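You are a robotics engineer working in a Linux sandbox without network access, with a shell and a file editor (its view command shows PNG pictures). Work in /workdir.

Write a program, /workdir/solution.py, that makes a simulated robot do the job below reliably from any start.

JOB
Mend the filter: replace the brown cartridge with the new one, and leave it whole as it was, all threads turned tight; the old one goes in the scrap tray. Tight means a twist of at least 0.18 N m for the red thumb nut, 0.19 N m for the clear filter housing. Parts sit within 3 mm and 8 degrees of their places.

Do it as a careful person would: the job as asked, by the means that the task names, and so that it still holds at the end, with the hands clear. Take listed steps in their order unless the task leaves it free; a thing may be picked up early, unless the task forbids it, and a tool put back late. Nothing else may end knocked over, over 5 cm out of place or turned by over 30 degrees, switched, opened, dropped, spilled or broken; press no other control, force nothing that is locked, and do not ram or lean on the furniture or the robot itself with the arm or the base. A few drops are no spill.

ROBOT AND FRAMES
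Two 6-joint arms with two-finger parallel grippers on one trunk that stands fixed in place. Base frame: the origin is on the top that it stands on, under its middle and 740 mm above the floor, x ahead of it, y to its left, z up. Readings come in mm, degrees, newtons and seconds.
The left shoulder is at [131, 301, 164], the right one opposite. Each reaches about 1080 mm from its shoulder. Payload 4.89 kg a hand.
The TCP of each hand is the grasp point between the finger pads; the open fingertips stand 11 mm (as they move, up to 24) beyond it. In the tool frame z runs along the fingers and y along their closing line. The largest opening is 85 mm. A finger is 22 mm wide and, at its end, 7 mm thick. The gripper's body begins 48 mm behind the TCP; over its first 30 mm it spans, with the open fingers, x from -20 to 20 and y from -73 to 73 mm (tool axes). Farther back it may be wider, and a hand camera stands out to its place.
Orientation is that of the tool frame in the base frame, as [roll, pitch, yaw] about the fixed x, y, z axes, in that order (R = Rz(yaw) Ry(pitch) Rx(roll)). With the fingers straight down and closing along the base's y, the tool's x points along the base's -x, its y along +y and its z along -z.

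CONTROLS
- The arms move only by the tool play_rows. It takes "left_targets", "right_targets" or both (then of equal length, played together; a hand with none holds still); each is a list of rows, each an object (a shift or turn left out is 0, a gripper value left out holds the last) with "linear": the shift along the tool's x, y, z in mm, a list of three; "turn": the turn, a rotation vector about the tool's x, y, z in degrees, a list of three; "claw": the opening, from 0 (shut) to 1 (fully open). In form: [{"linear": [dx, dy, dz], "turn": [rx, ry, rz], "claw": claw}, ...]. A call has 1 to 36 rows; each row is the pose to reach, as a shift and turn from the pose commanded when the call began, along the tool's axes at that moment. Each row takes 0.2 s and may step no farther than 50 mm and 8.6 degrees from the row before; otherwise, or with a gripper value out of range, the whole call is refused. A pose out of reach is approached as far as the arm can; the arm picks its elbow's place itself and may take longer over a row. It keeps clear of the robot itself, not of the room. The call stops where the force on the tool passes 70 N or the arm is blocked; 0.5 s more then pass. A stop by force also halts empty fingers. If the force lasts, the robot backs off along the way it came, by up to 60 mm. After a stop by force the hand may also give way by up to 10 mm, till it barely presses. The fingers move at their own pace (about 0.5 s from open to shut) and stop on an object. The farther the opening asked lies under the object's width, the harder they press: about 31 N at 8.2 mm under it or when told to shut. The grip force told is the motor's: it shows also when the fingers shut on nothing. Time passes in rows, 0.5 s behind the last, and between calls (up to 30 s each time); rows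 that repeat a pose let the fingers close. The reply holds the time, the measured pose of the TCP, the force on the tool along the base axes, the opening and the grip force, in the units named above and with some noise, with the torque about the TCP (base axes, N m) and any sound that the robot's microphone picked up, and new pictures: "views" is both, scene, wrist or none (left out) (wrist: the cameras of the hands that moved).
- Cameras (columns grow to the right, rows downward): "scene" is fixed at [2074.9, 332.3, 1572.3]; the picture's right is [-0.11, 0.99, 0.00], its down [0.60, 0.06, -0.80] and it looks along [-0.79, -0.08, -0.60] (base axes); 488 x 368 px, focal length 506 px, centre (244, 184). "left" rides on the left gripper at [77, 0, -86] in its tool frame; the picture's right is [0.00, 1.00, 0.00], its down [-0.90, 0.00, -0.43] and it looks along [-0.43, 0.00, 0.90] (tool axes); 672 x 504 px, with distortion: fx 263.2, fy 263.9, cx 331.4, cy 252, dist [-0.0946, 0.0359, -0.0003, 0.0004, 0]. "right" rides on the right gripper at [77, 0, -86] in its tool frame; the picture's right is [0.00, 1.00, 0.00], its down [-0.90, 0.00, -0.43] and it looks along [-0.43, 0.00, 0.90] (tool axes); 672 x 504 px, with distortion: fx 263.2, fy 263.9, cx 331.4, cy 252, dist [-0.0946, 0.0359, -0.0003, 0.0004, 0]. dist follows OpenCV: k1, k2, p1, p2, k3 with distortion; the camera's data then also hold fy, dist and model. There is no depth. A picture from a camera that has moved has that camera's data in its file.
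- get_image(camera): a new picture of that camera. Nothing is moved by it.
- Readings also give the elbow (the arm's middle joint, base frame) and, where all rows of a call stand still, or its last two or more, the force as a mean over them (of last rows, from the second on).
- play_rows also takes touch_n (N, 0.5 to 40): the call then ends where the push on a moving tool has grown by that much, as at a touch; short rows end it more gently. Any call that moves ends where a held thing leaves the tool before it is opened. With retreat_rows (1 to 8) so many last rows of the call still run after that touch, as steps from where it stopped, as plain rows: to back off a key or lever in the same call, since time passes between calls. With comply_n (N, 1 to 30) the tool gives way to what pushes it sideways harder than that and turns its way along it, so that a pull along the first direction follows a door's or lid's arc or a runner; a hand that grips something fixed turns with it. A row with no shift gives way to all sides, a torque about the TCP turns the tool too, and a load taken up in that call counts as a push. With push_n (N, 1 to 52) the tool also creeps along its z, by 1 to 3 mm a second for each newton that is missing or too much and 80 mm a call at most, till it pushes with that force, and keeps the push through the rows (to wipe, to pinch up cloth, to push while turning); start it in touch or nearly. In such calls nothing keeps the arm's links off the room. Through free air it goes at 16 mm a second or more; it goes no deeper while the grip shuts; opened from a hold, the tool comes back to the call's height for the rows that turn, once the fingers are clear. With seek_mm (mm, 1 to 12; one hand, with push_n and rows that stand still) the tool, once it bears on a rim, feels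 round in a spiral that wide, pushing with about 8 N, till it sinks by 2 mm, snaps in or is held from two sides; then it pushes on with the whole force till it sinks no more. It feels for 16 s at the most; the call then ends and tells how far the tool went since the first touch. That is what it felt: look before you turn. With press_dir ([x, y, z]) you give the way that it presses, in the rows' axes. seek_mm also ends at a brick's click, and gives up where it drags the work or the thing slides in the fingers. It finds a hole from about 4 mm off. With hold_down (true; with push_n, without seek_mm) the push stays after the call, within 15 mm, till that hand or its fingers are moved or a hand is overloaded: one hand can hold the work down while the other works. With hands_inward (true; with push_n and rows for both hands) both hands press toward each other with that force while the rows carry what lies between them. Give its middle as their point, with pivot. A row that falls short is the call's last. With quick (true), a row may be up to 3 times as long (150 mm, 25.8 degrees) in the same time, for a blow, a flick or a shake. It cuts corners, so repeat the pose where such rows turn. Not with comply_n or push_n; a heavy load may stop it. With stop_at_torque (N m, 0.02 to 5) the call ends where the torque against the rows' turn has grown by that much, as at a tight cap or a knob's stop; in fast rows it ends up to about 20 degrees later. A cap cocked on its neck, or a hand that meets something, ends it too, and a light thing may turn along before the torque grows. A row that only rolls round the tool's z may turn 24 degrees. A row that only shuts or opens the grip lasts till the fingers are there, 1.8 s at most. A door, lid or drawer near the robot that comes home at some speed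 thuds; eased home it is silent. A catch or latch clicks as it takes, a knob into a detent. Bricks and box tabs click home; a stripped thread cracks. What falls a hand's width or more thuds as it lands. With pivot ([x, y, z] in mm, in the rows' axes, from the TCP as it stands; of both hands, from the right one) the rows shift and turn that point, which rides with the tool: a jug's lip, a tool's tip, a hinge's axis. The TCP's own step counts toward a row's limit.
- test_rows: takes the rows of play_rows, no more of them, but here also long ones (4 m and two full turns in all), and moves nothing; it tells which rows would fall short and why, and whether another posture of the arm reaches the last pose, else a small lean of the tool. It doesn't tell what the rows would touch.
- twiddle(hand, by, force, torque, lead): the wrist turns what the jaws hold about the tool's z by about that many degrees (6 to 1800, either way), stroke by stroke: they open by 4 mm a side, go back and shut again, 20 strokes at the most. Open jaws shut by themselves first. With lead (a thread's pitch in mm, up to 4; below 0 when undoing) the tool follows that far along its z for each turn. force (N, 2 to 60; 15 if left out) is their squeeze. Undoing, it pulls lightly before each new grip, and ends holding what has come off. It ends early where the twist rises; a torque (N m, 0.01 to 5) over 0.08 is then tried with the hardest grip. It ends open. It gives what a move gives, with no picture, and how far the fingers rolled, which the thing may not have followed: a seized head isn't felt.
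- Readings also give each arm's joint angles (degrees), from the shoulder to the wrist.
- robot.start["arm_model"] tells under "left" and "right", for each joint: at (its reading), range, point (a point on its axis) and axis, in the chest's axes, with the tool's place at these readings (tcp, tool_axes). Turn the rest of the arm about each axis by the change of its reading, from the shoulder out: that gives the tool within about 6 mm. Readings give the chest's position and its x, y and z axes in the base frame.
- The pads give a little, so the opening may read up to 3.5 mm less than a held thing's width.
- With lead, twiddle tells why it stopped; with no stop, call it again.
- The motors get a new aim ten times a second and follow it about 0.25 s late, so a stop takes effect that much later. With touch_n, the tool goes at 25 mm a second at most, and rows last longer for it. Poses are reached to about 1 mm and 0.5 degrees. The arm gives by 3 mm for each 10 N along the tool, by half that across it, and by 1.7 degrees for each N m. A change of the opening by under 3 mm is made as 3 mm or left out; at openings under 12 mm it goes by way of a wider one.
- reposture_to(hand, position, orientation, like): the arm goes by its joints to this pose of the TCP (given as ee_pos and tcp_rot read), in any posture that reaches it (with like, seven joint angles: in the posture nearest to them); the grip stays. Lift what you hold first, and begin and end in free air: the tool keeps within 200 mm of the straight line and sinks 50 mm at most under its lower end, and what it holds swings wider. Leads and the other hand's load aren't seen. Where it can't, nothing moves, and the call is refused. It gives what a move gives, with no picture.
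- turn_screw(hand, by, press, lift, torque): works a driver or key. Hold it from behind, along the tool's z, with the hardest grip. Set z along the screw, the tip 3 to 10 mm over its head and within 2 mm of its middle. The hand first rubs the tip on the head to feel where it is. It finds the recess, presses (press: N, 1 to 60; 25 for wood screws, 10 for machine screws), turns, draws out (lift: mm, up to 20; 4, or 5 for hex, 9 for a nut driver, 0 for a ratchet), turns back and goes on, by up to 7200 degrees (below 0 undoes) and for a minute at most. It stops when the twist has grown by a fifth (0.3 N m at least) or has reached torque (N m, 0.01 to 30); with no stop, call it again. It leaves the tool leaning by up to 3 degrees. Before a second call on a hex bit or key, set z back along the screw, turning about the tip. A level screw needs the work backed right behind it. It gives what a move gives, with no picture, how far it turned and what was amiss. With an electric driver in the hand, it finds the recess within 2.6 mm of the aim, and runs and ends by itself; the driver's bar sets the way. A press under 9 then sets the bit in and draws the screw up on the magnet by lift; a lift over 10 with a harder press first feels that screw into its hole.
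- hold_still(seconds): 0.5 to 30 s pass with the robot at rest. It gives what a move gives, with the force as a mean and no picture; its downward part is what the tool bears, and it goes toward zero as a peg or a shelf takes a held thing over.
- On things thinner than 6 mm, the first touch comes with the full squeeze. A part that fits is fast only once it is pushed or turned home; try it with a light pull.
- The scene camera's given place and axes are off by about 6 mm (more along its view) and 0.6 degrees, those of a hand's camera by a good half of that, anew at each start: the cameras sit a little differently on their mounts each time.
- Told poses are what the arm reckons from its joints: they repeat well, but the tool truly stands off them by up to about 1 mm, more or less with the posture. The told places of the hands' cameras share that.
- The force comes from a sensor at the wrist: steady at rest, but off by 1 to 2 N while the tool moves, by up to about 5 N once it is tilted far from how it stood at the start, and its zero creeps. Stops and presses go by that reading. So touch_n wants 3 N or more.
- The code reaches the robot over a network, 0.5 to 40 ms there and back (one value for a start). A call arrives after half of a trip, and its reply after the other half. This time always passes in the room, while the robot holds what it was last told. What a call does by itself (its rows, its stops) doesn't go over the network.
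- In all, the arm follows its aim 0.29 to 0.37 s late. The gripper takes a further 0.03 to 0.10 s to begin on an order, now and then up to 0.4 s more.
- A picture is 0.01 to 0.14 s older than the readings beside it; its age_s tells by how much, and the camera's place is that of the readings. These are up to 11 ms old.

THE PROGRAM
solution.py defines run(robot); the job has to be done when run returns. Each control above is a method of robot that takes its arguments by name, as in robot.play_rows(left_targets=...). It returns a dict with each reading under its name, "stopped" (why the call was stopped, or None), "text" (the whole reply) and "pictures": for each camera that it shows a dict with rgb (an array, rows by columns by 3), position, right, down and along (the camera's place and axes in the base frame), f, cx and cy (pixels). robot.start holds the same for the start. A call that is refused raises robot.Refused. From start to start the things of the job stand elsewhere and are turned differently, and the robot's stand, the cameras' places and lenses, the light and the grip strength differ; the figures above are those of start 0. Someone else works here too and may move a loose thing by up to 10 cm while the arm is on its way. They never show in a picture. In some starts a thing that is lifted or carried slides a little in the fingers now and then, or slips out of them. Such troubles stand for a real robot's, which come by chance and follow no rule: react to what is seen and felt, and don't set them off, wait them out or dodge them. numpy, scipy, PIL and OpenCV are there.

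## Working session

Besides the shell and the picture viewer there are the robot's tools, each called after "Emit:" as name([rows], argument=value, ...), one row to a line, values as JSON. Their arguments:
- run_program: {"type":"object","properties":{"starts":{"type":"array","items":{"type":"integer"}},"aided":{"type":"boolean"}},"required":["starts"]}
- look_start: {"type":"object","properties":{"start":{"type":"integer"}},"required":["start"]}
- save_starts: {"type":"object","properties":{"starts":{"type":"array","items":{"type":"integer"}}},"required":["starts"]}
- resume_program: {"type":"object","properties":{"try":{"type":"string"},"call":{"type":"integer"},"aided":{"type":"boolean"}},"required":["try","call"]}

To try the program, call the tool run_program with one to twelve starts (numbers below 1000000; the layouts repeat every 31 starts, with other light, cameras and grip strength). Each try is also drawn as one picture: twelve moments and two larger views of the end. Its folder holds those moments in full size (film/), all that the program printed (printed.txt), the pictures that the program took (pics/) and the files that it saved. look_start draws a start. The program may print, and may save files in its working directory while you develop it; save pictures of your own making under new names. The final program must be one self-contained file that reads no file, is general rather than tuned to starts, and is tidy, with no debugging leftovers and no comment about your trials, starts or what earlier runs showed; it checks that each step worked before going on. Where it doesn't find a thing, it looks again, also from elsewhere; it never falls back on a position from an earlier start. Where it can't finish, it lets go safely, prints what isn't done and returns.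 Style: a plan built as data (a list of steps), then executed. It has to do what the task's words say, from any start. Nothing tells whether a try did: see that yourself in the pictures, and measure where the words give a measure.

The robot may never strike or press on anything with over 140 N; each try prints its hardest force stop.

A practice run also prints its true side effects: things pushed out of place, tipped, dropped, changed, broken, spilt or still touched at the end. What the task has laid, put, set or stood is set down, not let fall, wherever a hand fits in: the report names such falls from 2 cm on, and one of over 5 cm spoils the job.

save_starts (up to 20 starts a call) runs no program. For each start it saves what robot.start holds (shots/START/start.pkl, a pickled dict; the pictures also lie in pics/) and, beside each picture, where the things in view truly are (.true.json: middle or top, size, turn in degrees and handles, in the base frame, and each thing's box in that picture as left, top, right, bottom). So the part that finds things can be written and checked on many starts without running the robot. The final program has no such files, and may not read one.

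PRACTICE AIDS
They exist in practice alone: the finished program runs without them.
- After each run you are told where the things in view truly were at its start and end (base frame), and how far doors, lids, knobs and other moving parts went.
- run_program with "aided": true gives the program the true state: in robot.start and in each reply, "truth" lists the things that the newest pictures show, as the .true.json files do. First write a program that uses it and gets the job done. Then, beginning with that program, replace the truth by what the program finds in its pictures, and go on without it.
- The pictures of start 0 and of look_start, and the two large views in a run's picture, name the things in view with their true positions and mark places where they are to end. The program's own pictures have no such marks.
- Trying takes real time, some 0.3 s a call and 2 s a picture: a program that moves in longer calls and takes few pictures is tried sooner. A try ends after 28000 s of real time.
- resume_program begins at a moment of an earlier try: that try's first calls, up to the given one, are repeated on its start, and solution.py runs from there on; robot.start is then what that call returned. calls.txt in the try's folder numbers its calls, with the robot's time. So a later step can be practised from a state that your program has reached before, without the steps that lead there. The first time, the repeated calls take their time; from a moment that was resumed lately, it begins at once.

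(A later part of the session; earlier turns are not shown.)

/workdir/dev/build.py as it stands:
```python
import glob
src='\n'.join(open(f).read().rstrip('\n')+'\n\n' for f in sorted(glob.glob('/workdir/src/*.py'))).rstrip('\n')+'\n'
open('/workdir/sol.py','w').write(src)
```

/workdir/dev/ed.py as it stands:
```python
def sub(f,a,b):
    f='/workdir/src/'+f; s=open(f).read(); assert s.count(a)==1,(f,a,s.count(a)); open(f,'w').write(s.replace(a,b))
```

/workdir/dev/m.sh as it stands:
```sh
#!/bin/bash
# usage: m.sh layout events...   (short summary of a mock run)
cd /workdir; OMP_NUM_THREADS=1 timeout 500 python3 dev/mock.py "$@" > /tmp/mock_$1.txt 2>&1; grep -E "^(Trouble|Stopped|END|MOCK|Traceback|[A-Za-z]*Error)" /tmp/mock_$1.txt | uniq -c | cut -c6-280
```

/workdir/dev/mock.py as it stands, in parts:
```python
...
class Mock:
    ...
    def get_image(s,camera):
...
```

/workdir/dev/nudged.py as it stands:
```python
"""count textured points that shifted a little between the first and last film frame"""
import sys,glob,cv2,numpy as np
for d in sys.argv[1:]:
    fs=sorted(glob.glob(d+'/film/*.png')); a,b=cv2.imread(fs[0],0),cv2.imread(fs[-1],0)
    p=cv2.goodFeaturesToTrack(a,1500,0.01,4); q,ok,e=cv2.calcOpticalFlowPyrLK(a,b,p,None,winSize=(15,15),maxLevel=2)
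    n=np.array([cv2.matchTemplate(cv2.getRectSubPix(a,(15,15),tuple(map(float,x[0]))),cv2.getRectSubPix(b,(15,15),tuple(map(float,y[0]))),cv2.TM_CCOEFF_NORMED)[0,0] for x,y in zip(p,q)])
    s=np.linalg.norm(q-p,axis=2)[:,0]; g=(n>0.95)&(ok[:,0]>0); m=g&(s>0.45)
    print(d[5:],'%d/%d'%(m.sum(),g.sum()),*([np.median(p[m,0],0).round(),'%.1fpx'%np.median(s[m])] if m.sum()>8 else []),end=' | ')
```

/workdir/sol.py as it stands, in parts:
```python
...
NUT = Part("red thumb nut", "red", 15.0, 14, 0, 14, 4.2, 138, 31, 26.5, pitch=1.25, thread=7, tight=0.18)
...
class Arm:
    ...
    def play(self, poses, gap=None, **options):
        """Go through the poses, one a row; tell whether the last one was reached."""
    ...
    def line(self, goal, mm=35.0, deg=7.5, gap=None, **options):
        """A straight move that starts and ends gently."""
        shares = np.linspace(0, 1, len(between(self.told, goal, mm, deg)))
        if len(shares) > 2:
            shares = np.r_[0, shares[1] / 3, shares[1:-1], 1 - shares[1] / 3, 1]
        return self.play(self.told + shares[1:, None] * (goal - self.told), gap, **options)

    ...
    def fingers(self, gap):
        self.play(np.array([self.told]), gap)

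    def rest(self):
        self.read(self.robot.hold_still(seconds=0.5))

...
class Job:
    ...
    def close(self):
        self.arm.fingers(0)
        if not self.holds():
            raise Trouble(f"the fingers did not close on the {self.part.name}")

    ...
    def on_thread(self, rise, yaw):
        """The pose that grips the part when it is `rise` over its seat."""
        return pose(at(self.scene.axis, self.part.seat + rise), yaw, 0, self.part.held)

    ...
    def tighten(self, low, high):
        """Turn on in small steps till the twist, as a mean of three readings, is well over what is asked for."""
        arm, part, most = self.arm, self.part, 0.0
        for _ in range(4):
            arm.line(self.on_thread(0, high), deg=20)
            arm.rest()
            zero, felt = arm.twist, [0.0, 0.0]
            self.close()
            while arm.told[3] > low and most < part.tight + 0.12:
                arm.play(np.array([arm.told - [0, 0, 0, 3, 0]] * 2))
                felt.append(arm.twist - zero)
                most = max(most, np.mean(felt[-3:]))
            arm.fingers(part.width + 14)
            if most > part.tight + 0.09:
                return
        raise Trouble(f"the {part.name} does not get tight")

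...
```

Emit:
run_program(starts=[374,376,377,378,379,380,381,382,383,384,385,386])

```text
start 374: the program ran to its end; ended at 1020 s after 492 calls; force stops 0; side effects: none; picture: runs/044_start374/film.png
truly, at the start (base frame, mm): blue spacer ring middle [156.0, -14.0, 83.0], turned 45.0 degrees; black carbon block middle [156.0, -14.0, 108.0], turned 45.0 degrees; teal pressure disc middle [156.0, -14.0, 132.0], turned 45.0 degrees; red thumb nut middle [156.0, -14.0, 145.0], turned 45.0 degrees; clear filter housing middle [156.0, -14.0, 107.0], turned 45.0 degrees; brown cartridge middle [156.0, -14.0, 58.0], turned 45.0 degrees; filter scrap top [322.0, 137.0, 4.0], turned 57.0 degrees; scrap tray middle [322.0, 137.0, 18.0], turned 57.0 degrees
truly, at the end (base frame, mm): new cartridge middle [156.0, -14.0, 58.0], turned -4.0 degrees; blue spacer ring middle [156.0, -14.0, 83.0], turned 115.0 degrees; black carbon block middle [155.0, -14.0, 108.0], turned 45.0 degrees; teal pressure disc middle [156.0, -14.0, 132.0], turned 113.0 degrees; red thumb nut middle [156.0, -14.0, 145.0], turned -137.0 degrees; clear filter housing middle [156.0, -14.0, 107.0], turned -130.0 degrees; brown cartridge middle [321.0, 136.0, 24.0], turned 65.0 degrees; filter scrap top [322.0, 137.0, 4.0], turned 57.0 degrees
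Done: look round
Done: measure the leaflet
Done: choose the working arm
Done: measure the filter
Done: unscrew the housing and set it aside
Done: measure the nut
Done: unscrew the nut and set it aside
Done: set the disc aside
Done: set the carbon block aside
Done: set the spacer aside
Done: put the brown cartridge in the scrap tray
Done: put the new cartridge on
Done: put the spacer back
Done: put the carbon block back
Trouble: the fingers did not close on the teal disc.
Done: put the disc back
Done: screw the nut on tight
Done: screw the housing on tight
Done: take the hand away

start 376: the program ran to its end; ended at 896 s after 456 calls; force stops 0; side effects: none; picture: runs/044_start376/film.png
truly, at the start (base frame, mm): blue spacer ring middle [230.0, 0.0, 83.0], turned -90.0 degrees; black carbon block middle [230.0, 0.0, 108.0], turned -90.0 degrees; teal pressure disc middle [230.0, 0.0, 132.0], turned -90.0 degrees; clear filter housing middle [230.0, 0.0, 107.0], turned -90.0 degrees; brown cartridge middle [230.0, 0.0, 58.0], turned -90.0 degrees; filter scrap top [133.0, -225.0, 4.0], turned -108.0 degrees; leaflet middle [478.0, 237.0, 133.0], turned -85.0 degrees
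truly, at the end (base frame, mm): new cartridge middle [230.0, 0.0, 58.0], turned -90.0 degrees; blue spacer ring middle [231.0, 0.0, 83.0], turned 143.0 degrees; black carbon block middle [229.0, 0.0, 108.0], turned -40.0 degrees; teal pressure disc middle [230.0, -1.0, 132.0], turned -161.0 degrees; clear filter housing middle [230.0, 0.0, 107.0], turned 93.0 degrees; brown cartridge middle [131.0, -230.0, 24.0], turned 160.0 degrees; filter scrap top [133.0, -225.0, 4.0], turned -108.0 degrees
Done: look round
Done: measure the leaflet
Done: choose the working arm
Done: measure the filter
Done: unscrew the housing and set it aside
Done: measure the nut
Done: unscrew the nut and set it aside
Done: set the disc aside
Done: set the carbon block aside
Done: set the spacer aside
Done: put the brown cartridge in the scrap tray
Done: put the new cartridge on
Done: put the spacer back
Done: put the carbon block back
Done: put the disc back
Done: screw the nut on tight
Done: screw the housing on tight
Done: take the hand away

start 377: the program ran to its end; ended at 925 s after 456 calls; force stops 0; side effects: none; picture: runs/044_start377/film.png
truly, at the start (base frame, mm): new cartridge middle [92.0, -209.0, 20.0], turned 22.0 degrees; blue spacer ring middle [50.0, -120.0, 83.0], turned 45.0 degrees; black carbon block middle [50.0, -120.0, 108.0], turned 45.0 degrees; teal pressure disc middle [50.0, -120.0, 132.0], turned 45.0 degrees; red thumb nut middle [50.0, -120.0, 145.0], turned 45.0 degrees; clear filter housing middle [50.0, -120.0, 107.0], turned 45.0 degrees; brown cartridge middle [50.0, -120.0, 58.0], turned 45.0 degrees; filter scrap top [235.0, 127.0, 4.0], turned 70.0 degrees
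truly, at the end (base frame, mm): new cartridge middle [49.0, -120.0, 58.0], turned 53.0 degrees; blue spacer ring middle [50.0, -120.0, 83.0], turned -35.0 degrees; black carbon block middle [49.0, -120.0, 108.0], turned 45.0 degrees; teal pressure disc middle [50.0, -120.0, 132.0], turned 23.0 degrees; red thumb nut middle [50.0, -120.0, 145.0], turned -153.0 degrees; clear filter housing middle [50.0, -120.0, 107.0], turned 51.0 degrees; brown cartridge middle [234.0, 127.0, 24.0], turned 26.0 degrees; filter scrap top [235.0, 127.0, 4.0], turned 70.0 degrees
Done: look round
Done: measure the leaflet
Done: choose the working arm
Done: measure the filter
Done: unscrew the housing and set it aside
Done: measure the nut
Done: unscrew the nut and set it aside
Done: set the disc aside
Done: set the carbon block aside
Done: set the spacer aside
Done: put the brown cartridge in the scrap tray
Done: put the new cartridge on
Done: put the spacer back
Done: put the carbon block back
Done: put the disc back
Done: screw the nut on tight
Done: screw the housing on tight
Done: take the hand away

start 378: the program ran to its end; ended at 918 s after 450 calls; force stops 0; side effects: none; picture: runs/044_start378/film.png
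truly, at the start (base frame, mm): new cartridge middle [260.0, 219.0, 20.0], turned -27.0 degrees; blue spacer ring middle [180.0, 50.0, 83.0], turned -90.0 degrees; black carbon block middle [180.0, 50.0, 108.0], turned -90.0 degrees; teal pressure disc middle [180.0, 50.0, 132.0], turned -90.0 degrees; clear filter housing middle [180.0, 50.0, 107.0], turned -90.0 degrees; brown cartridge middle [180.0, 50.0, 58.0], turned -90.0 degrees; filter scrap top [178.0, -180.0, 4.0], turned -122.0 degrees; leaflet middle [487.0, 346.0, 133.0], turned -77.0 degrees
truly, at the end (base frame, mm): new cartridge middle [180.0, 50.0, 58.0], turned 53.0 degrees; blue spacer ring middle [180.0, 50.0, 83.0], turned -91.0 degrees; black carbon block middle [181.0, 49.0, 108.0], turned -99.0 degrees; teal pressure disc middle [180.0, 50.0, 132.0], turned -51.0 degrees; clear filter housing middle [180.0, 50.0, 107.0], turned -86.0 degrees; brown cartridge middle [178.0, -180.0, 24.0], turned 150.0 degrees; filter scrap top [178.0, -180.0, 4.0], turned -122.0 degrees
Done: look round
Done: measure the leaflet
Done: choose the working arm
Done: measure the filter
Done: unscrew the housing and set it aside
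Done: measure the nut
Done: unscrew the nut and set it aside
Done: set the disc aside
Done: set the carbon block aside
Done: set the spacer aside
Done: put the brown cartridge in the scrap tray
Done: put the new cartridge on
Done: put the spacer back
Done: put the carbon block back
Done: put the disc back
Done: screw the nut on tight
Done: screw the housing on tight
Done: take the hand away

start 379: the program ran to its end; ended at 930 s after 462 calls; force stops 0; side effects: none; picture: runs/044_start379/film.png
truly, at the start (base frame, mm): new cartridge middle [193.0, -243.0, 20.0], turned 78.0 degrees; blue spacer ring middle [120.0, -120.0, 83.0], turned 45.0 degrees; black carbon block middle [120.0, -120.0, 108.0], turned 45.0 degrees; teal pressure disc middle [120.0, -120.0, 132.0], turned 45.0 degrees; clear filter housing middle [120.0, -120.0, 107.0], turned 45.0 degrees; brown cartridge middle [120.0, -120.0, 58.0], turned 45.0 degrees; filter scrap top [385.0, 103.0, 4.0], turned 80.0 degrees; scrap tray middle [385.0, 103.0, 18.0], turned 80.0 degrees
truly, at the end (base frame, mm): new cartridge middle [121.0, -121.0, 58.0], turned 27.0 degrees; blue spacer ring middle [120.0, -120.0, 83.0], turned 25.0 degrees; black carbon block middle [121.0, -120.0, 108.0], turned 44.0 degrees; teal pressure disc middle [120.0, -120.0, 132.0], turned -135.0 degrees; clear filter housing middle [120.0, -120.0, 107.0], turned -143.0 degrees; brown cartridge middle [386.0, 101.0, 24.0], turned 165.0 degrees; filter scrap top [385.0, 103.0, 4.0], turned 80.0 degrees
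Done: look round
Done: measure the leaflet
Done: choose the working arm
Done: measure the filter
Done: unscrew the housing and set it aside
Done: measure the nut
Done: unscrew the nut and set it aside
Done: set the disc aside
Done: set the carbon block aside
Done: set the spacer aside
Done: put the brown cartridge in the scrap tray
Done: put the new cartridge on
Done: put the spacer back
Done: put the carbon block back
Done: put the disc back
Done: screw the nut on tight
Done: screw the housing on tight
Done: take the hand away

start 380: the program ran to its end; ended at 1006 s after 487 calls; force stops 0; side effects: none; picture: runs/044_start380/film.png
truly, at the start (base frame, mm): new cartridge middle [315.0, 107.0, 20.0], turned -12.0 degrees; blue spacer ring middle [230.0, 100.0, 83.0], turned -90.0 degrees; black carbon block middle [230.0, 100.0, 108.0], turned -90.0 degrees; teal pressure disc middle [230.0, 100.0, 132.0], turned -90.0 degrees; red thumb nut middle [230.0, 100.0, 145.0], turned -90.0 degrees; clear filter housing middle [230.0, 100.0, 107.0], turned -90.0 degrees; brown cartridge middle [230.0, 100.0, 58.0], turned -90.0 degrees; filter scrap top [130.0, -233.0, 4.0], turned -89.0 degrees; leaflet middle [523.0, 174.0, 133.0], turned -111.0 degrees
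truly, at the end (base frame, mm): new cartridge middle [231.0, 100.0, 58.0], turned 82.0 degrees; blue spacer ring middle [230.0, 99.0, 83.0], turned 84.0 degrees; black carbon block middle [230.0, 100.0, 108.0], turned -124.0 degrees; teal pressure disc middle [230.0, 99.0, 132.0], turned 30.0 degrees; red thumb nut middle [230.0, 100.0, 145.0], turned 71.0 degrees; clear filter housing middle [230.0, 100.0, 107.0], turned -85.0 degrees; brown cartridge middle [134.0, -234.0, 24.0], turned -160.0 degrees; filter scrap top [130.0, -233.0, 4.0], turned -89.0 degrees
Done: look round
Done: measure the leaflet
Done: choose the working arm
Done: measure the filter
Done: unscrew the housing and set it aside
Done: measure the nut
Done: unscrew the nut and set it aside
Done: set the disc aside
Done: set the carbon block aside
Trouble: what the hand held slipped out of it.
Done: set the spacer aside
Done: put the brown cartridge in the scrap tray
Done: put the new cartridge on
Done: put the spacer back
Done: put the carbon block back
Done: put the disc back
Done: screw the nut on tight
Done: screw the housing on tight
Done: take the hand away

start 381: the program ran to its end; ended at 871 s after 460 calls; force stops 0; side effects: none; picture: runs/044_start381/film.png
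truly, at the start (base frame, mm): new cartridge middle [212.0, -94.0, 20.0], turned -22.0 degrees; blue spacer ring middle [226.0, 57.0, 83.0], turned 45.0 degrees; black carbon block middle [226.0, 57.0, 108.0], turned 45.0 degrees; teal pressure disc middle [226.0, 57.0, 132.0], turned 45.0 degrees; red thumb nut middle [226.0, 57.0, 145.0], turned 45.0 degrees; clear filter housing middle [226.0, 57.0, 107.0], turned 45.0 degrees; brown cartridge middle [226.0, 57.0, 58.0], turned 45.0 degrees; filter scrap top [409.0, 239.0, 4.0], turned 22.0 degrees; scrap tray middle [409.0, 239.0, 18.0], turned 22.0 degrees
truly, at the end (base frame, mm): new cartridge middle [226.0, 56.0, 58.0], turned -42.0 degrees; blue spacer ring middle [226.0, 57.0, 83.0], turned -5.0 degrees; black carbon block middle [226.0, 56.0, 108.0], turned 45.0 degrees; teal pressure disc middle [226.0, 57.0, 132.0], turned 96.0 degrees; red thumb nut middle [226.0, 57.0, 145.0], turned -157.0 degrees; clear filter housing middle [226.0, 57.0, 107.0], turned 46.0 degrees; brown cartridge middle [410.0, 241.0, 24.0], turned 54.0 degrees; filter scrap top [409.0, 239.0, 4.0], turned 22.0 degrees
Done: look round
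Done: measure the leaflet
Done: choose the working arm
Done: measure the filter
Done: unscrew the housing and set it aside
Done: measure the nut
Done: unscrew the nut and set it aside
Done: set the disc aside
Done: set the carbon block aside
Done: set the spacer aside
Done: put the brown cartridge in the scrap tray
Done: put the new cartridge on
Trouble: the fingers did not close on the blue spacer.
Done: put the spacer back
Done: put the carbon block back
Done: put the disc back
Done: screw the nut on tight
Done: screw the housing on tight
Done: take the hand away

start 382: the program ran to its end; ended at 995 s after 509 calls; force stops 0; side effects: none; picture: runs/044_start382/film.png
truly, at the start (base frame, mm): new cartridge middle [96.0, -32.0, 20.0], turned 111.0 degrees; black carbon block middle [120.0, -120.0, 108.0], turned 45.0 degrees; teal pressure disc middle [120.0, -120.0, 132.0], turned 45.0 degrees; clear filter housing middle [120.0, -120.0, 107.0], turned 45.0 degrees; brown cartridge middle [120.0, -120.0, 58.0], turned 45.0 degrees; filter scrap top [255.0, 63.0, 4.0], turned 70.0 degrees
truly, at the end (base frame, mm): new cartridge middle [121.0, -120.0, 58.0], turned 54.0 degrees; blue spacer ring middle [120.0, -120.0, 83.0], turned 34.0 degrees; black carbon block middle [120.0, -121.0, 108.0], turned 37.0 degrees; teal pressure disc middle [120.0, -120.0, 132.0], turned 46.0 degrees; clear filter housing middle [120.0, -120.0, 107.0], turned -132.0 degrees; brown cartridge middle [250.0, 65.0, 24.0], turned 113.0 degrees; filter scrap top [255.0, 63.0, 4.0], turned 70.0 degrees
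Done: look round
Done: measure the leaflet
Done: choose the working arm
Done: measure the filter
Done: unscrew the housing and set it aside
Done: measure the nut
Done: unscrew the nut and set it aside
Done: set the disc aside
Done: set the carbon block aside
Done: set the spacer aside
Done: put the brown cartridge in the scrap tray
Trouble: the new cartridge is not where it was.
Done: put the new cartridge on
Done: put the spacer back
Done: put the carbon block back
Done: put the disc back
Done: screw the nut on tight
Done: screw the housing on tight
Done: take the hand away

start 383: the program ran to its end; ended at 907 s after 467 calls; force stops 0; side effects: none; picture: runs/044_start383/film.png
truly, at the start (base frame, mm): new cartridge middle [0.0, 187.0, 20.0], turned 136.0 degrees; black carbon block middle [130.0, 100.0, 108.0], turned -90.0 degrees; teal pressure disc middle [130.0, 100.0, 132.0], turned -90.0 degrees; clear filter housing middle [130.0, 100.0, 107.0], turned -90.0 degrees; brown cartridge middle [130.0, 100.0, 58.0], turned -90.0 degrees; filter scrap top [30.0, -229.0, 4.0], turned -60.0 degrees; leaflet middle [468.0, 235.0, 133.0], turned -97.0 degrees
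truly, at the end (base frame, mm): new cartridge middle [130.0, 100.0, 58.0], turned 126.0 degrees; blue spacer ring middle [130.0, 100.0, 83.0], turned -99.0 degrees; black carbon block middle [130.0, 100.0, 108.0], turned -50.0 degrees; teal pressure disc middle [131.0, 100.0, 132.0], turned -141.0 degrees; clear filter housing middle [130.0, 100.0, 107.0], turned -78.0 degrees; brown cartridge middle [32.0, -226.0, 24.0], turned -139.0 degrees
Done: look round
Done: measure the leaflet
Done: choose the working arm
Done: measure the filter
Done: unscrew the housing and set it aside
Done: measure the nut
Done: unscrew the nut and set it aside
Done: set the disc aside
Done: set the carbon block aside
Done: set the spacer aside
Done: put the brown cartridge in the scrap tray
Done: put the new cartridge on
Done: put the spacer back
Done: put the carbon block back
Trouble: the fingers did not close on the teal disc.
Done: put the disc back
Done: screw the nut on tight
Done: screw the housing on tight
Done: take the hand away

start 384: the program ran to its end; ended at 987 s after 468 calls; force stops 0; side effects: none; picture: runs/044_start384/film.png
truly, at the start (base frame, mm): new cartridge middle [53.0, -286.0, 20.0], turned -124.0 degrees; blue spacer ring middle [50.0, -120.0, 83.0], turned 45.0 degrees; black carbon block middle [50.0, -120.0, 108.0], turned 45.0 degrees; teal pressure disc middle [50.0, -120.0, 132.0], turned 45.0 degrees; clear filter housing middle [50.0, -120.0, 107.0], turned 45.0 degrees; brown cartridge middle [50.0, -120.0, 58.0], turned 45.0 degrees; filter scrap top [166.0, 89.0, 4.0], turned 34.0 degrees; scrap tray middle [166.0, 89.0, 18.0], turned 34.0 degrees
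truly, at the end (base frame, mm): black carbon block middle [50.0, -120.0, 108.0], turned 89.0 degrees; clear filter housing middle [50.0, -120.0, 107.0], turned -135.0 degrees; brown cartridge middle [167.0, 89.0, 24.0], turned -15.0 degrees; filter scrap top [166.0, 89.0, 4.0], turned 34.0 degrees
Done: look round
Done: measure the leaflet
Done: choose the working arm
Done: measure the filter
Done: unscrew the housing and set it aside
Done: measure the nut
Done: unscrew the nut and set it aside
Done: set the disc aside
Done: set the carbon block aside
Done: set the spacer aside
Done: put the brown cartridge in the scrap tray
Done: put the new cartridge on
Done: put the spacer back
Done: put the carbon block back
Done: put the disc back
Trouble: the fingers did not close on the red thumb nut.
Done: screw the nut on tight
Done: screw the housing on tight
Done: take the hand away

start 385: the program ran to its end; ended at 920 s after 473 calls; force stops 0; side effects: none; picture: runs/044_start385/film.png
truly, at the start (base frame, mm): new cartridge middle [322.0, -12.0, 20.0], turned 29.0 degrees; blue spacer ring middle [191.0, 21.0, 83.0], turned 45.0 degrees; black carbon block middle [191.0, 21.0, 108.0], turned 45.0 degrees; teal pressure disc middle [191.0, 21.0, 132.0], turned 45.0 degrees; red thumb nut middle [191.0, 21.0, 145.0], turned 45.0 degrees; clear filter housing middle [191.0, 21.0, 107.0], turned 45.0 degrees; brown cartridge middle [191.0, 21.0, 58.0], turned 45.0 degrees; filter scrap top [398.0, 210.0, 4.0], turned 65.0 degrees; scrap tray middle [398.0, 210.0, 18.0], turned 65.0 degrees
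truly, at the end (base frame, mm): new cartridge middle [192.0, 21.0, 58.0], turned 8.0 degrees; blue spacer ring middle [191.0, 22.0, 83.0], turned 95.0 degrees; black carbon block middle [191.0, 21.0, 108.0], turned 176.0 degrees; teal pressure disc middle [190.0, 22.0, 132.0], turned -95.0 degrees; red thumb nut middle [191.0, 21.0, 145.0], turned -64.0 degrees; clear filter housing middle [191.0, 21.0, 107.0], turned -141.0 degrees; brown cartridge middle [396.0, 211.0, 24.0], turned 85.0 degrees; filter scrap top [398.0, 210.0, 4.0], turned 65.0 degrees
Done: look round
Done: measure the leaflet
Done: choose the working arm
Done: measure the filter
Done: unscrew the housing and set it aside
Done: measure the nut
Trouble: what the hand held slipped out of it.
Done: unscrew the nut and set it aside
Done: set the disc aside
Done: set the carbon block aside
Done: set the spacer aside
Done: put the brown cartridge in the scrap tray
Done: put the new cartridge on
Done: put the spacer back
Done: put the carbon block back
Done: put the disc back
Done: screw the nut on tight
Done: screw the housing on tight
Done: take the hand away

start 386: the program ran to its end; ended at 964 s after 479 calls; force stops 0; side effects: none; picture: runs/044_start386/film.png
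truly, at the start (base frame, mm): new cartridge middle [214.0, 158.0, 20.0], turned 81.0 degrees; blue spacer ring middle [191.0, 21.0, 83.0], turned 45.0 degrees; black carbon block middle [191.0, 21.0, 108.0], turned 45.0 degrees; teal pressure disc middle [191.0, 21.0, 132.0], turned 45.0 degrees; clear filter housing middle [191.0, 21.0, 107.0], turned 45.0 degrees; brown cartridge middle [191.0, 21.0, 58.0], turned 45.0 degrees; filter scrap top [381.0, 220.0, 4.0], turned 76.0 degrees
truly, at the end (base frame, mm): new cartridge middle [191.0, 21.0, 58.0], turned -129.0 degrees; blue spacer ring middle [191.0, 22.0, 83.0], turned 46.0 degrees; black carbon block middle [191.0, 22.0, 108.0], turned -5.0 degrees; teal pressure disc middle [191.0, 22.0, 132.0], turned 45.0 degrees; clear filter housing middle [191.0, 21.0, 107.0], turned 63.0 degrees; brown cartridge middle [382.0, 216.0, 24.0], turned 105.0 degrees; filter scrap top [381.0, 220.0, 4.0], turned 76.0 degrees
Done: look round
Done: measure the leaflet
Done: choose the working arm
Done: measure the filter
Trouble: what the hand held slipped out of it.
Done: unscrew the housing and set it aside
Done: measure the nut
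Done: unscrew the nut and set it aside
Done: set the disc aside
Done: set the carbon block aside
Done: set the spacer aside
Done: put the brown cartridge in the scrap tray
Done: put the new cartridge on
Done: put the spacer back
Done: put the carbon block back
Done: put the disc back
Done: screw the nut on tight
Done: screw the housing on tight
Done: take the hand away
```

```bash
cd /workdir; python3 dev/nudged.py runs/044_*; sed -n 1652,1706p sol.py; cat dev/stub.py | head -30
```

```text
044_start374 5/418 | 044_start376 15/633 [374. 161.] 13.8px | 044_start377 19/327 [218. 137.] 8.7px | 044_start378 45/407 [362. 122.] 20.8px | 044_start379 13/550 [366. 312.] 16.7px | 044_start380 9/464 [441. 211.] 1.7px | 044_start381 11/358 [430.  48.] 50.8px | 044_start382 1/627 | 044_start383 15/300 [436. 148.] 37.6px | 044_start384 14/576 [398. 270.] 4.5px | 044_start385 14/382 [384. 135.] 39.5px | 044_start386 8/583 | 
    def lay_down(self):
        """Lower the load onto whatever is under it, and let go."""
        self.arm.descend(self.aim(at(self.foot(), -7)), 400, 4)
        self.let_go(self.foot())

    def give_up(self):
        """Set down what the hand carries, and take the hand away."""
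        if self.grip:
            with suppress(Trouble):
                self.get_clear()
            for action in (self.aside, self.lay_down):
                with suppress(Trouble):
                    if self.loaded:
                        action()
            with suppress(Trouble):
                self.withdraw()


# --------------------------------------------------------------------------- the plan

ATTEMPTS = 6
PLAN = [
    ("look round", Job.survey),
    ("measure the leaflet", Job.measure_leaflet),
    ("choose the working arm", Job.choose_arm),
    ("measure the filter", Job.measure_filter),
    ("unscrew the housing and set it aside", Job.move, HOUSING, Job.aside),
    ("measure the nut", Job.measure_nut),
    ("unscrew the nut and set it aside", Job.move, NUT, Job.aside),
    ("set the disc aside", Job.move, DISC, Job.aside),
    ("set the carbon block aside", Job.move, CARBON, Job.aside),
    ("set the spacer aside", Job.move, SPACER, Job.aside),
    ("put the brown cartridge in the scrap tray", Job.move, OLD, Job.into_tray),
    ("put the new cartridge on", Job.move, NEW, Job.onto_rod),
    ("put the spacer back", Job.move, SPACER, Job.onto_rod),
    ("put the carbon block back", Job.move, CARBON, Job.onto_rod),
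    ("put the disc back", Job.move, DISC, Job.onto_rod),
    ("screw the nut on tight", Job.move, NUT, Job.onto_rod),
    ("screw the housing on tight", Job.move, HOUSING, Job.onto_rod),
    ("take the hand away", Job.withdraw),
]


def run(robot):
    job = Job(robot)
    for number, (name, step, *arguments) in enumerate(PLAN):
        try:
            job.perform(step, arguments)
        except Trouble as trouble:
            print(f"Stopped: {trouble}.")
            job.give_up()
            print("Not done:", "; ".join(entry[0] for entry in PLAN[number:]) + ".")
            return
        print("Done:", name)
import sys; sys.path[:0]=['/workdir','/workdir/dev']
import rec
def run(robot): rec.logged(robot)
```

View /workdir/runs/044_start384/film.png

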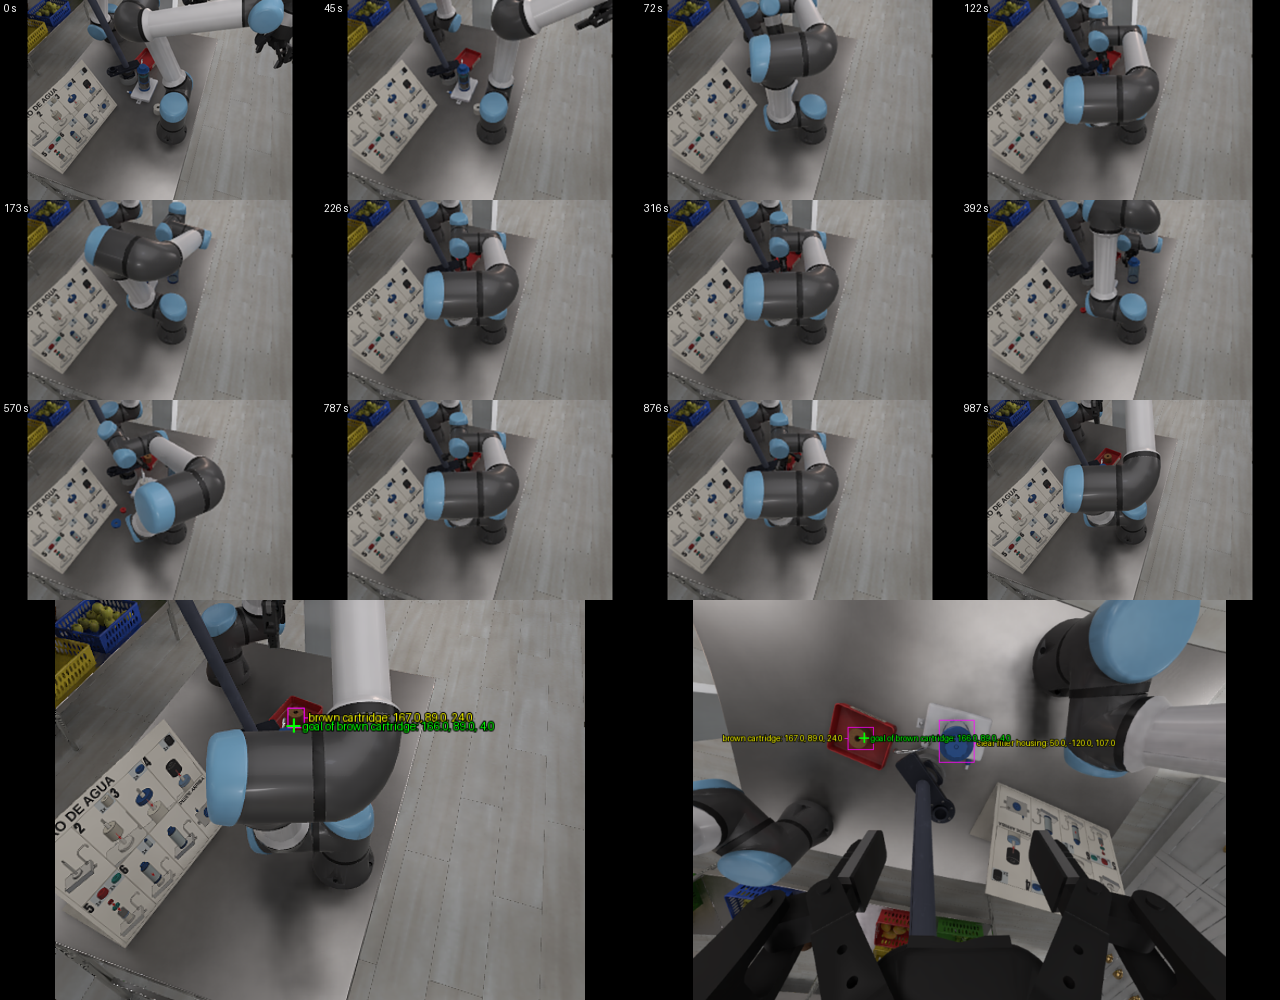

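```bash
cd /workdir && cat > dev/stub_margin.py <<'E'
"""whole job; after each tightening, measure the twist independently: back by 9 deg, then on to the hard stop"""
import sys; sys.path[:0]=['/workdir']
import sol, numpy as np
from sol import *
def run(robot):
    plain=Job.tighten
    def tighten(job,low,high):
        plain(job,low,high); arm,part=job.arm,job.part; key='nut' if part is NUT else 'housing'
        def yaw():
            t=[t for t in robot.get_image(camera=arm.side)['truth'] if key in t['name']]
            return t[0]['yaw'] if t else float('nan')
        left=yaw(); arm.line(job.on_thread(0,high),deg=20); arm.rest(); zero=arm.twist; job.close(); out=[]
        for k in range(14):
            arm.play(np.array([arm.told-[0,0,0,3,0]]*2)); out.append(arm.twist-zero)
        stop=yaw(); back=[]
        for k in range(14):
            arm.play(np.array([arm.told+[0,0,0,3,0]]*2)); back.append((yaw()-stop,zero-arm.twist))
        print('GAUGE',key,'left at',left,'stop at',stop,'peak %.2f'%max(out),'| undoing (deg from stop: twist)',' '.join('%.0f:%.2f'%b for b in back))
        arm.fingers(part.width+14); plain(job,low,high); print('GAUGE again left at',yaw())
    Job.tighten=tighten
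    import builtins
    sol.print=lambda *a:None if a[0]=='Done:' else builtins.print(*a)
    sol.run(robot)
E
cp dev/stub_margin.py solution.py
```

```text
(no output)
```

Emit:
run_program(starts=[386,383,381,378], aided=true)

```text
start 386: the program ran to its end; ended at 1111 s after 630 calls; force stops 0; side effects: none; picture: runs/045_start386/film.png
truly, at the start (base frame, mm): new cartridge middle [214.0, 158.0, 20.0], turned 81.0 degrees; blue spacer ring middle [191.0, 21.0, 83.0], turned 45.0 degrees; black carbon block middle [191.0, 21.0, 108.0], turned 45.0 degrees; teal pressure disc middle [191.0, 21.0, 132.0], turned 45.0 degrees; clear filter housing middle [191.0, 21.0, 107.0], turned 45.0 degrees; brown cartridge middle [191.0, 21.0, 58.0], turned 45.0 degrees; filter scrap top [381.0, 220.0, 4.0], turned 76.0 degrees
truly, at the end (base frame, mm): new cartridge middle [191.0, 22.0, 58.0], turned -117.0 degrees; blue spacer ring middle [191.0, 22.0, 83.0], turned 45.0 degrees; black carbon block middle [191.0, 22.0, 108.0], turned -5.0 degrees; teal pressure disc middle [191.0, 21.0, 132.0], turned 44.0 degrees; clear filter housing middle [191.0, 21.0, 107.0], turned -132.0 degrees; brown cartridge middle [381.0, 216.0, 24.0], turned 105.0 degrees; filter scrap top [381.0, 220.0, 4.0], turned 76.0 degrees
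Trouble: what the hand held slipped out of it.
Trouble: the fingers did not close on the teal disc.
GAUGE nut left at -119.0 stop at -128.0 peak 0.51 | undoing (deg from stop: twist) 0:0.28 0:0.54 2:0.50 5:0.40 8:0.26 11:0.32 14:0.27 17:0.10 20:0.17 23:0.17 26:0.08 29:0.05 33:0.08 36:0.02
GAUGE again left at -121.0
GAUGE housing left at -134.0 stop at -136.0 peak 0.81 | undoing (deg from stop: twist) 2:0.33 5:0.30 8:0.28 11:0.23 14:0.20 18:0.13 21:0.14 24:0.09 27:0.04 30:0.00 33:0.00 36:0.01 39:0.01 42:0.02
GAUGE again left at -132.0

start 383: the program ran to its end; ended at 982 s after 580 calls; force stops 0; side effects: none; picture: runs/045_start383/film.png
truly, at the start (base frame, mm): new cartridge middle [0.0, 187.0, 20.0], turned 136.0 degrees; black carbon block middle [130.0, 100.0, 108.0], turned -90.0 degrees; teal pressure disc middle [130.0, 100.0, 132.0], turned -90.0 degrees; clear filter housing middle [130.0, 100.0, 107.0], turned -90.0 degrees; brown cartridge middle [130.0, 100.0, 58.0], turned -90.0 degrees; filter scrap top [30.0, -229.0, 4.0], turned -60.0 degrees; leaflet middle [468.0, 235.0, 133.0], turned -97.0 degrees
truly, at the end (base frame, mm): new cartridge middle [130.0, 101.0, 58.0], turned 127.0 degrees; blue spacer ring middle [131.0, 100.0, 83.0], turned -89.0 degrees; black carbon block middle [131.0, 99.0, 108.0], turned -50.0 degrees; teal pressure disc middle [131.0, 100.0, 132.0], turned -149.0 degrees; clear filter housing middle [130.0, 100.0, 107.0], turned -87.0 degrees; brown cartridge middle [31.0, -227.0, 24.0], turned -139.0 degrees
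GAUGE nut left at 109.0 stop at 100.0 peak 0.53 | undoing (deg from stop: twist) 1:0.44 2:0.32 2:0.32 2:0.31 2:0.24 2:0.03 2:0.22 2:0.14 2:0.00 2:-0.06 2:0.16 2:0.49 5:0.35 8:0.26
GAUGE again left at 104.0
GAUGE housing left at -86.0 stop at -90.0 peak 0.77 | undoing (deg from stop: twist) 2:0.36 5:0.36 8:0.32 11:0.31 14:0.26 17:0.19 20:0.15 23:0.12 27:0.09 30:0.09 33:0.04 36:0.05 38:0.08 42:0.06
GAUGE again left at -87.0

start 381: the program ran to its end; ended at 1016 s after 603 calls; force stops 0; side effects: none; picture: runs/045_start381/film.png
truly, at the start (base frame, mm): new cartridge middle [212.0, -94.0, 20.0], turned -22.0 degrees; blue spacer ring middle [226.0, 57.0, 83.0], turned 45.0 degrees; black carbon block middle [226.0, 57.0, 108.0], turned 45.0 degrees; teal pressure disc middle [226.0, 57.0, 132.0], turned 45.0 degrees; red thumb nut middle [226.0, 57.0, 145.0], turned 45.0 degrees; clear filter housing middle [226.0, 57.0, 107.0], turned 45.0 degrees; brown cartridge middle [226.0, 57.0, 58.0], turned 45.0 degrees; filter scrap top [409.0, 239.0, 4.0], turned 22.0 degrees; scrap tray middle [409.0, 239.0, 18.0], turned 22.0 degrees
truly, at the end (base frame, mm): new cartridge middle [226.0, 56.0, 58.0], turned -73.0 degrees; blue spacer ring middle [226.0, 57.0, 83.0], turned 76.0 degrees; black carbon block middle [226.0, 57.0, 108.0], turned 46.0 degrees; teal pressure disc middle [226.0, 57.0, 132.0], turned 85.0 degrees; red thumb nut middle [226.0, 57.0, 145.0], turned -65.0 degrees; clear filter housing middle [226.0, 57.0, 107.0], turned -129.0 degrees; brown cartridge middle [407.0, 239.0, 24.0], turned 56.0 degrees; filter scrap top [409.0, 239.0, 4.0], turned 22.0 degrees
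Trouble: what the hand held slipped out of it.
Trouble: the fingers met something on their way to the new cartridge.
GAUGE nut left at -65.0 stop at -79.0 peak 0.69 | undoing (deg from stop: twist) 0:0.36 0:0.34 0:0.14 0:0.01 0:-0.04 0:0.37 0:0.63 3:0.57 6:0.65 9:0.57 12:0.24 15:0.41 18:0.37 21:0.28
GAUGE again left at -65.0
GAUGE housing left at -130.0 stop at -132.0 peak 1.28 | undoing (deg from stop: twist) 1:0.34 4:0.31 7:0.32 11:0.27 13:0.22 16:0.20 20:0.13 23:0.10 26:0.05 29:0.03 32:0.00 35:0.04 38:0.03 41:0.02
GAUGE again left at -129.0

start 378: the program ran to its end; ended at 1046 s after 593 calls; force stops 0; side effects: none; picture: runs/045_start378/film.png
truly, at the start (base frame, mm): new cartridge middle [260.0, 219.0, 20.0], turned -27.0 degrees; blue spacer ring middle [180.0, 50.0, 83.0], turned -90.0 degrees; black carbon block middle [180.0, 50.0, 108.0], turned -90.0 degrees; teal pressure disc middle [180.0, 50.0, 132.0], turned -90.0 degrees; clear filter housing middle [180.0, 50.0, 107.0], turned -90.0 degrees; brown cartridge middle [180.0, 50.0, 58.0], turned -90.0 degrees; filter scrap top [178.0, -180.0, 4.0], turned -122.0 degrees; leaflet middle [487.0, 346.0, 133.0], turned -77.0 degrees
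truly, at the end (base frame, mm): new cartridge middle [180.0, 50.0, 58.0], turned 44.0 degrees; blue spacer ring middle [180.0, 50.0, 83.0], turned -20.0 degrees; black carbon block middle [180.0, 49.0, 108.0], turned -49.0 degrees; teal pressure disc middle [180.0, 50.0, 132.0], turned 10.0 degrees; clear filter housing middle [180.0, 50.0, 107.0], turned 94.0 degrees; brown cartridge middle [178.0, -180.0, 24.0], turned 151.0 degrees; filter scrap top [178.0, -180.0, 4.0], turned -122.0 degrees
GAUGE nut left at 120.0 stop at 114.0 peak 0.49 | undoing (deg from stop: twist) 0:0.22 0:0.22 0:0.18 0:0.14 0:-0.01 0:0.11 0:0.29 1:0.55 4:0.39 7:0.31 10:0.34 13:0.26 16:0.19 19:0.15
GAUGE again left at 120.0
GAUGE housing left at 91.0 stop at 89.0 peak 0.82 | undoing (deg from stop: twist) 2:0.35 5:0.35 8:0.33 11:0.30 14:0.23 17:0.19 20:0.16 23:0.10 26:0.08 29:0.05 32:0.06 36:0.04 38:0.06 41:0.05
GAUGE again left at 94.0
```

```bash
cd /workdir && cp keep/sol_v7.py solution.py
```

```text
(no output)
```

```bash
cd /workdir; grep -n "    def play" -A62 sol.py; grep -n "def stroke" -A22 sol.py
```

```text
784:    def play(self, poses, gap=None, **options):
785-        """Go through the poses, one a row; tell whether the last one was reached."""
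786-        while len(poses):
787-            count = max(1, int(np.cumprod(np.abs(poses[:36, 3] - self.told[3]) < 179).sum()))
788-            part, poses = poses[:count], poses[count:]
789-            turns = Rotation.from_matrix(self.told_axes.T @ tool_axes(part[:, 3], part[:, 4])).as_rotvec(degrees=True)
790-            rows = [{"linear": ((p[:3] - self.told[:3]) @ self.told_axes).tolist(), "turn": turn.tolist()}
791-                    for p, turn in zip(part, turns)]
792-            if gap is not None:
793-                rows[0]["claw"] = min(1.0, gap / OPEN)
794-            try:
795-                self.read(self.robot.play_rows(**{f"{self.side}_targets": rows}, **options))
796-            except self.robot.Refused as refusal:
797-                raise Trouble(f"a move was refused ({refusal})") from refusal
798-            mm, deg = self.off(part[-1])
799-            if self.stopped or mm > 6 or deg > 4:
800-                self.told = min([self.told, *part], key=lambda p: sum(self.off(p)))
801-                self.resync()
802-                if "left the tool" in (self.stopped or ""):
803-                    raise Trouble("what the hand held slipped out of it")
804-                return False
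805-            self.told, self.told_axes = part[-1].copy(), tool_axes(part[-1, 3], part[-1, 4])
806-            if "push_n" in options:
807-                self.resync()
808-        return True
809-
810-    def line(self, goal, mm=35.0, deg=7.5, gap=None, **options):
811-        """A straight move that starts and ends gently."""
812-        shares = np.linspace(0, 1, len(between(self.told, goal, mm, deg)))
813-        if len(shares) > 2:
814-            shares = np.r_[0, shares[1] / 3, shares[1:-1], 1 - shares[1] / 3, 1]
815-        return self.play(self.told + shares[1:, None] * (goal - self.told), gap, **options)
816-
817-    def follow(self, corners, gap=None):
818-        """Go through free air from corner to corner."""
819-        for corner in corners:
820-            if not self.line(corner, gap=gap):
821-                raise Trouble(f"the {self.side} arm was held up on its way")
822-            self.resync(0.4)
823-
824-    def descend(self, goal, careful, force):
825-        """Go straight down to a pose, feeling the way for the last `careful` mm; tell whether nothing was met."""
826-        height = min(self.told[2] - goal[2], careful)
827-        self.follow([raised(goal, height)])
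828-        heights = np.r_[np.arange(height - 5, 16, -5), np.linspace(min(height, 14), 0, 7)]
829-        return self.play(np.array([raised(goal, h) for h in heights]), touch_n=force)
830-
831-    def fingers(self, gap):
832-        self.play(np.array([self.told]), gap)
833-
834-    def rest(self):
835-        self.read(self.robot.hold_still(seconds=0.5))
836-
837-    def look(self):
838-        picture = self.robot.get_image(camera=self.side)["pictures"][self.side]
839-        return View(picture, self.tcp, self.axes, self.gap, self.eye, self.mount)
840-
841-
842-# --------------------------------------------------------------------------- the table, and where there is room
843-
844-YAWS = np.arange(0.0, 360.0, 10.0)
845-AMPLE, SCANT = 30.0, 6.0             # room that is enough, and the least that a move through free air may have
846-
958:    def stroke(self, linkage, others):
959-        """The yaws (low, high) between which the hand can roll over the filter, and its room there."""
960-        solids = self.solids(self.axis) + others
961-        rooms = np.minimum(*(self.rooms(linkage, solids, p, at(self.axis, p.seat)) for p in (HOUSING, NUT)))
962-        for count in (18, 15, 12, 9, 6):
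963-            least = np.min([np.roll(rooms, -k) for k in range(count + 1)], 0)
964-            beside = np.minimum(np.roll(least, 2), np.roll(least, -2))
965-            first = np.argmax(np.minimum(least, 60) + 0.2 * beside.clip(0, 60))
966-            if least[first] > min(0.7 * AMPLE, rooms.max() - 3):
967-                break
968-        return YAWS[first], YAWS[first] + 10 * count, least[first]
969-
970-    def duties(self, linkage, others):
971-        """Yield the grip, the place and the rooms for all that the hand may still have to reach."""
972-        places = [(part, at(self.axis, part.seat)) for part in (NEW, SPACER)]
973-        places += [(part, foot) for part, foot in self.place.items()
974-                   if not self.on_rod(foot) and part is not OLD and part not in self.lying]
975-        for part, foot in places + ([(OLD, at(self.tray[0], TRAY_FLOOR))] if self.tray else []):
976-            solids = self.solids(foot, False) + others
977-            grip = self.grip_for(linkage, solids, part, foot)
978-            yield grip, foot, self.rooms(linkage, solids, grip, foot)
979-
980-    def spot(self, linkage, others, part, grip_now, shunned):
```

```bash
cd /workdir && python3 - <<'E'
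import sys; sys.path.insert(0,'dev')
from ed import sub
sub('f_job.py','''        arm, part, most = self.arm, self.part, 0.0
''','''        arm, part, most = self.arm, self.part, 0.0
        extra = 24 if part is NUT else 0        # degrees more, to make the thumb nut as tight as the fingers can
''')
sub('f_job.py','''            while arm.told[3] > low and most < part.tight + 0.12:''','''            while arm.told[3] > low + extra and most < part.tight + 0.12:''')
sub('f_job.py','''                most = max(most, np.mean(felt[-3:]))
''','''                most = max(most, np.mean(felt[-3:]))
            if extra:
                arm.line(arm.told - [0, 0, 0, extra, 0], deg=3)
''')
E
python3 dev/build.py && awk 'length>120' sol.py; diff sol.py keep/sol_v7.py; (dev/m.sh 5 & dev/m.sh 16; wait); cp sol.py keep/sol_v8.py; cp sol.py solution.py
```

```text
1606d1605
<         extra = 24 if part is NUT else 0        # degrees more, to make the thumb nut as tight as the fingers can
1612c1611
<             while arm.told[3] > low + extra and most < part.tight + 0.12:
---
>             while arm.told[3] > low and most < part.tight + 0.12:
1616,1617d1614
<             if extra:
<                 arm.line(arm.told - [0, 0, 0, extra, 0], deg=3)
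 1 END ['16'] t 647 pics 53 cpu 129 least room [20.2, 45, [85.0, -85.0, 250.0, 40.0, 25.0]] rise [-0.16, -0.12] [[0, 0, 26], [0, 0, 138], [0, 0, 127], [0, 0, 89], [0, 0, 78], [182, 280, 4], [0, 0, 38]]
 1 END ['5'] t 660 pics 53 cpu 161 least room [11.8, 338, [45.0, -121.0, 75.0, 10.0, 30.0]] rise [-0.16, -0.12] [[0, 0, 26], [0, 0, 138], [0, 0, 127], [0, 0, 89], [0, 0, 78], [185, 248, 4], [0, 0, 38]]
```

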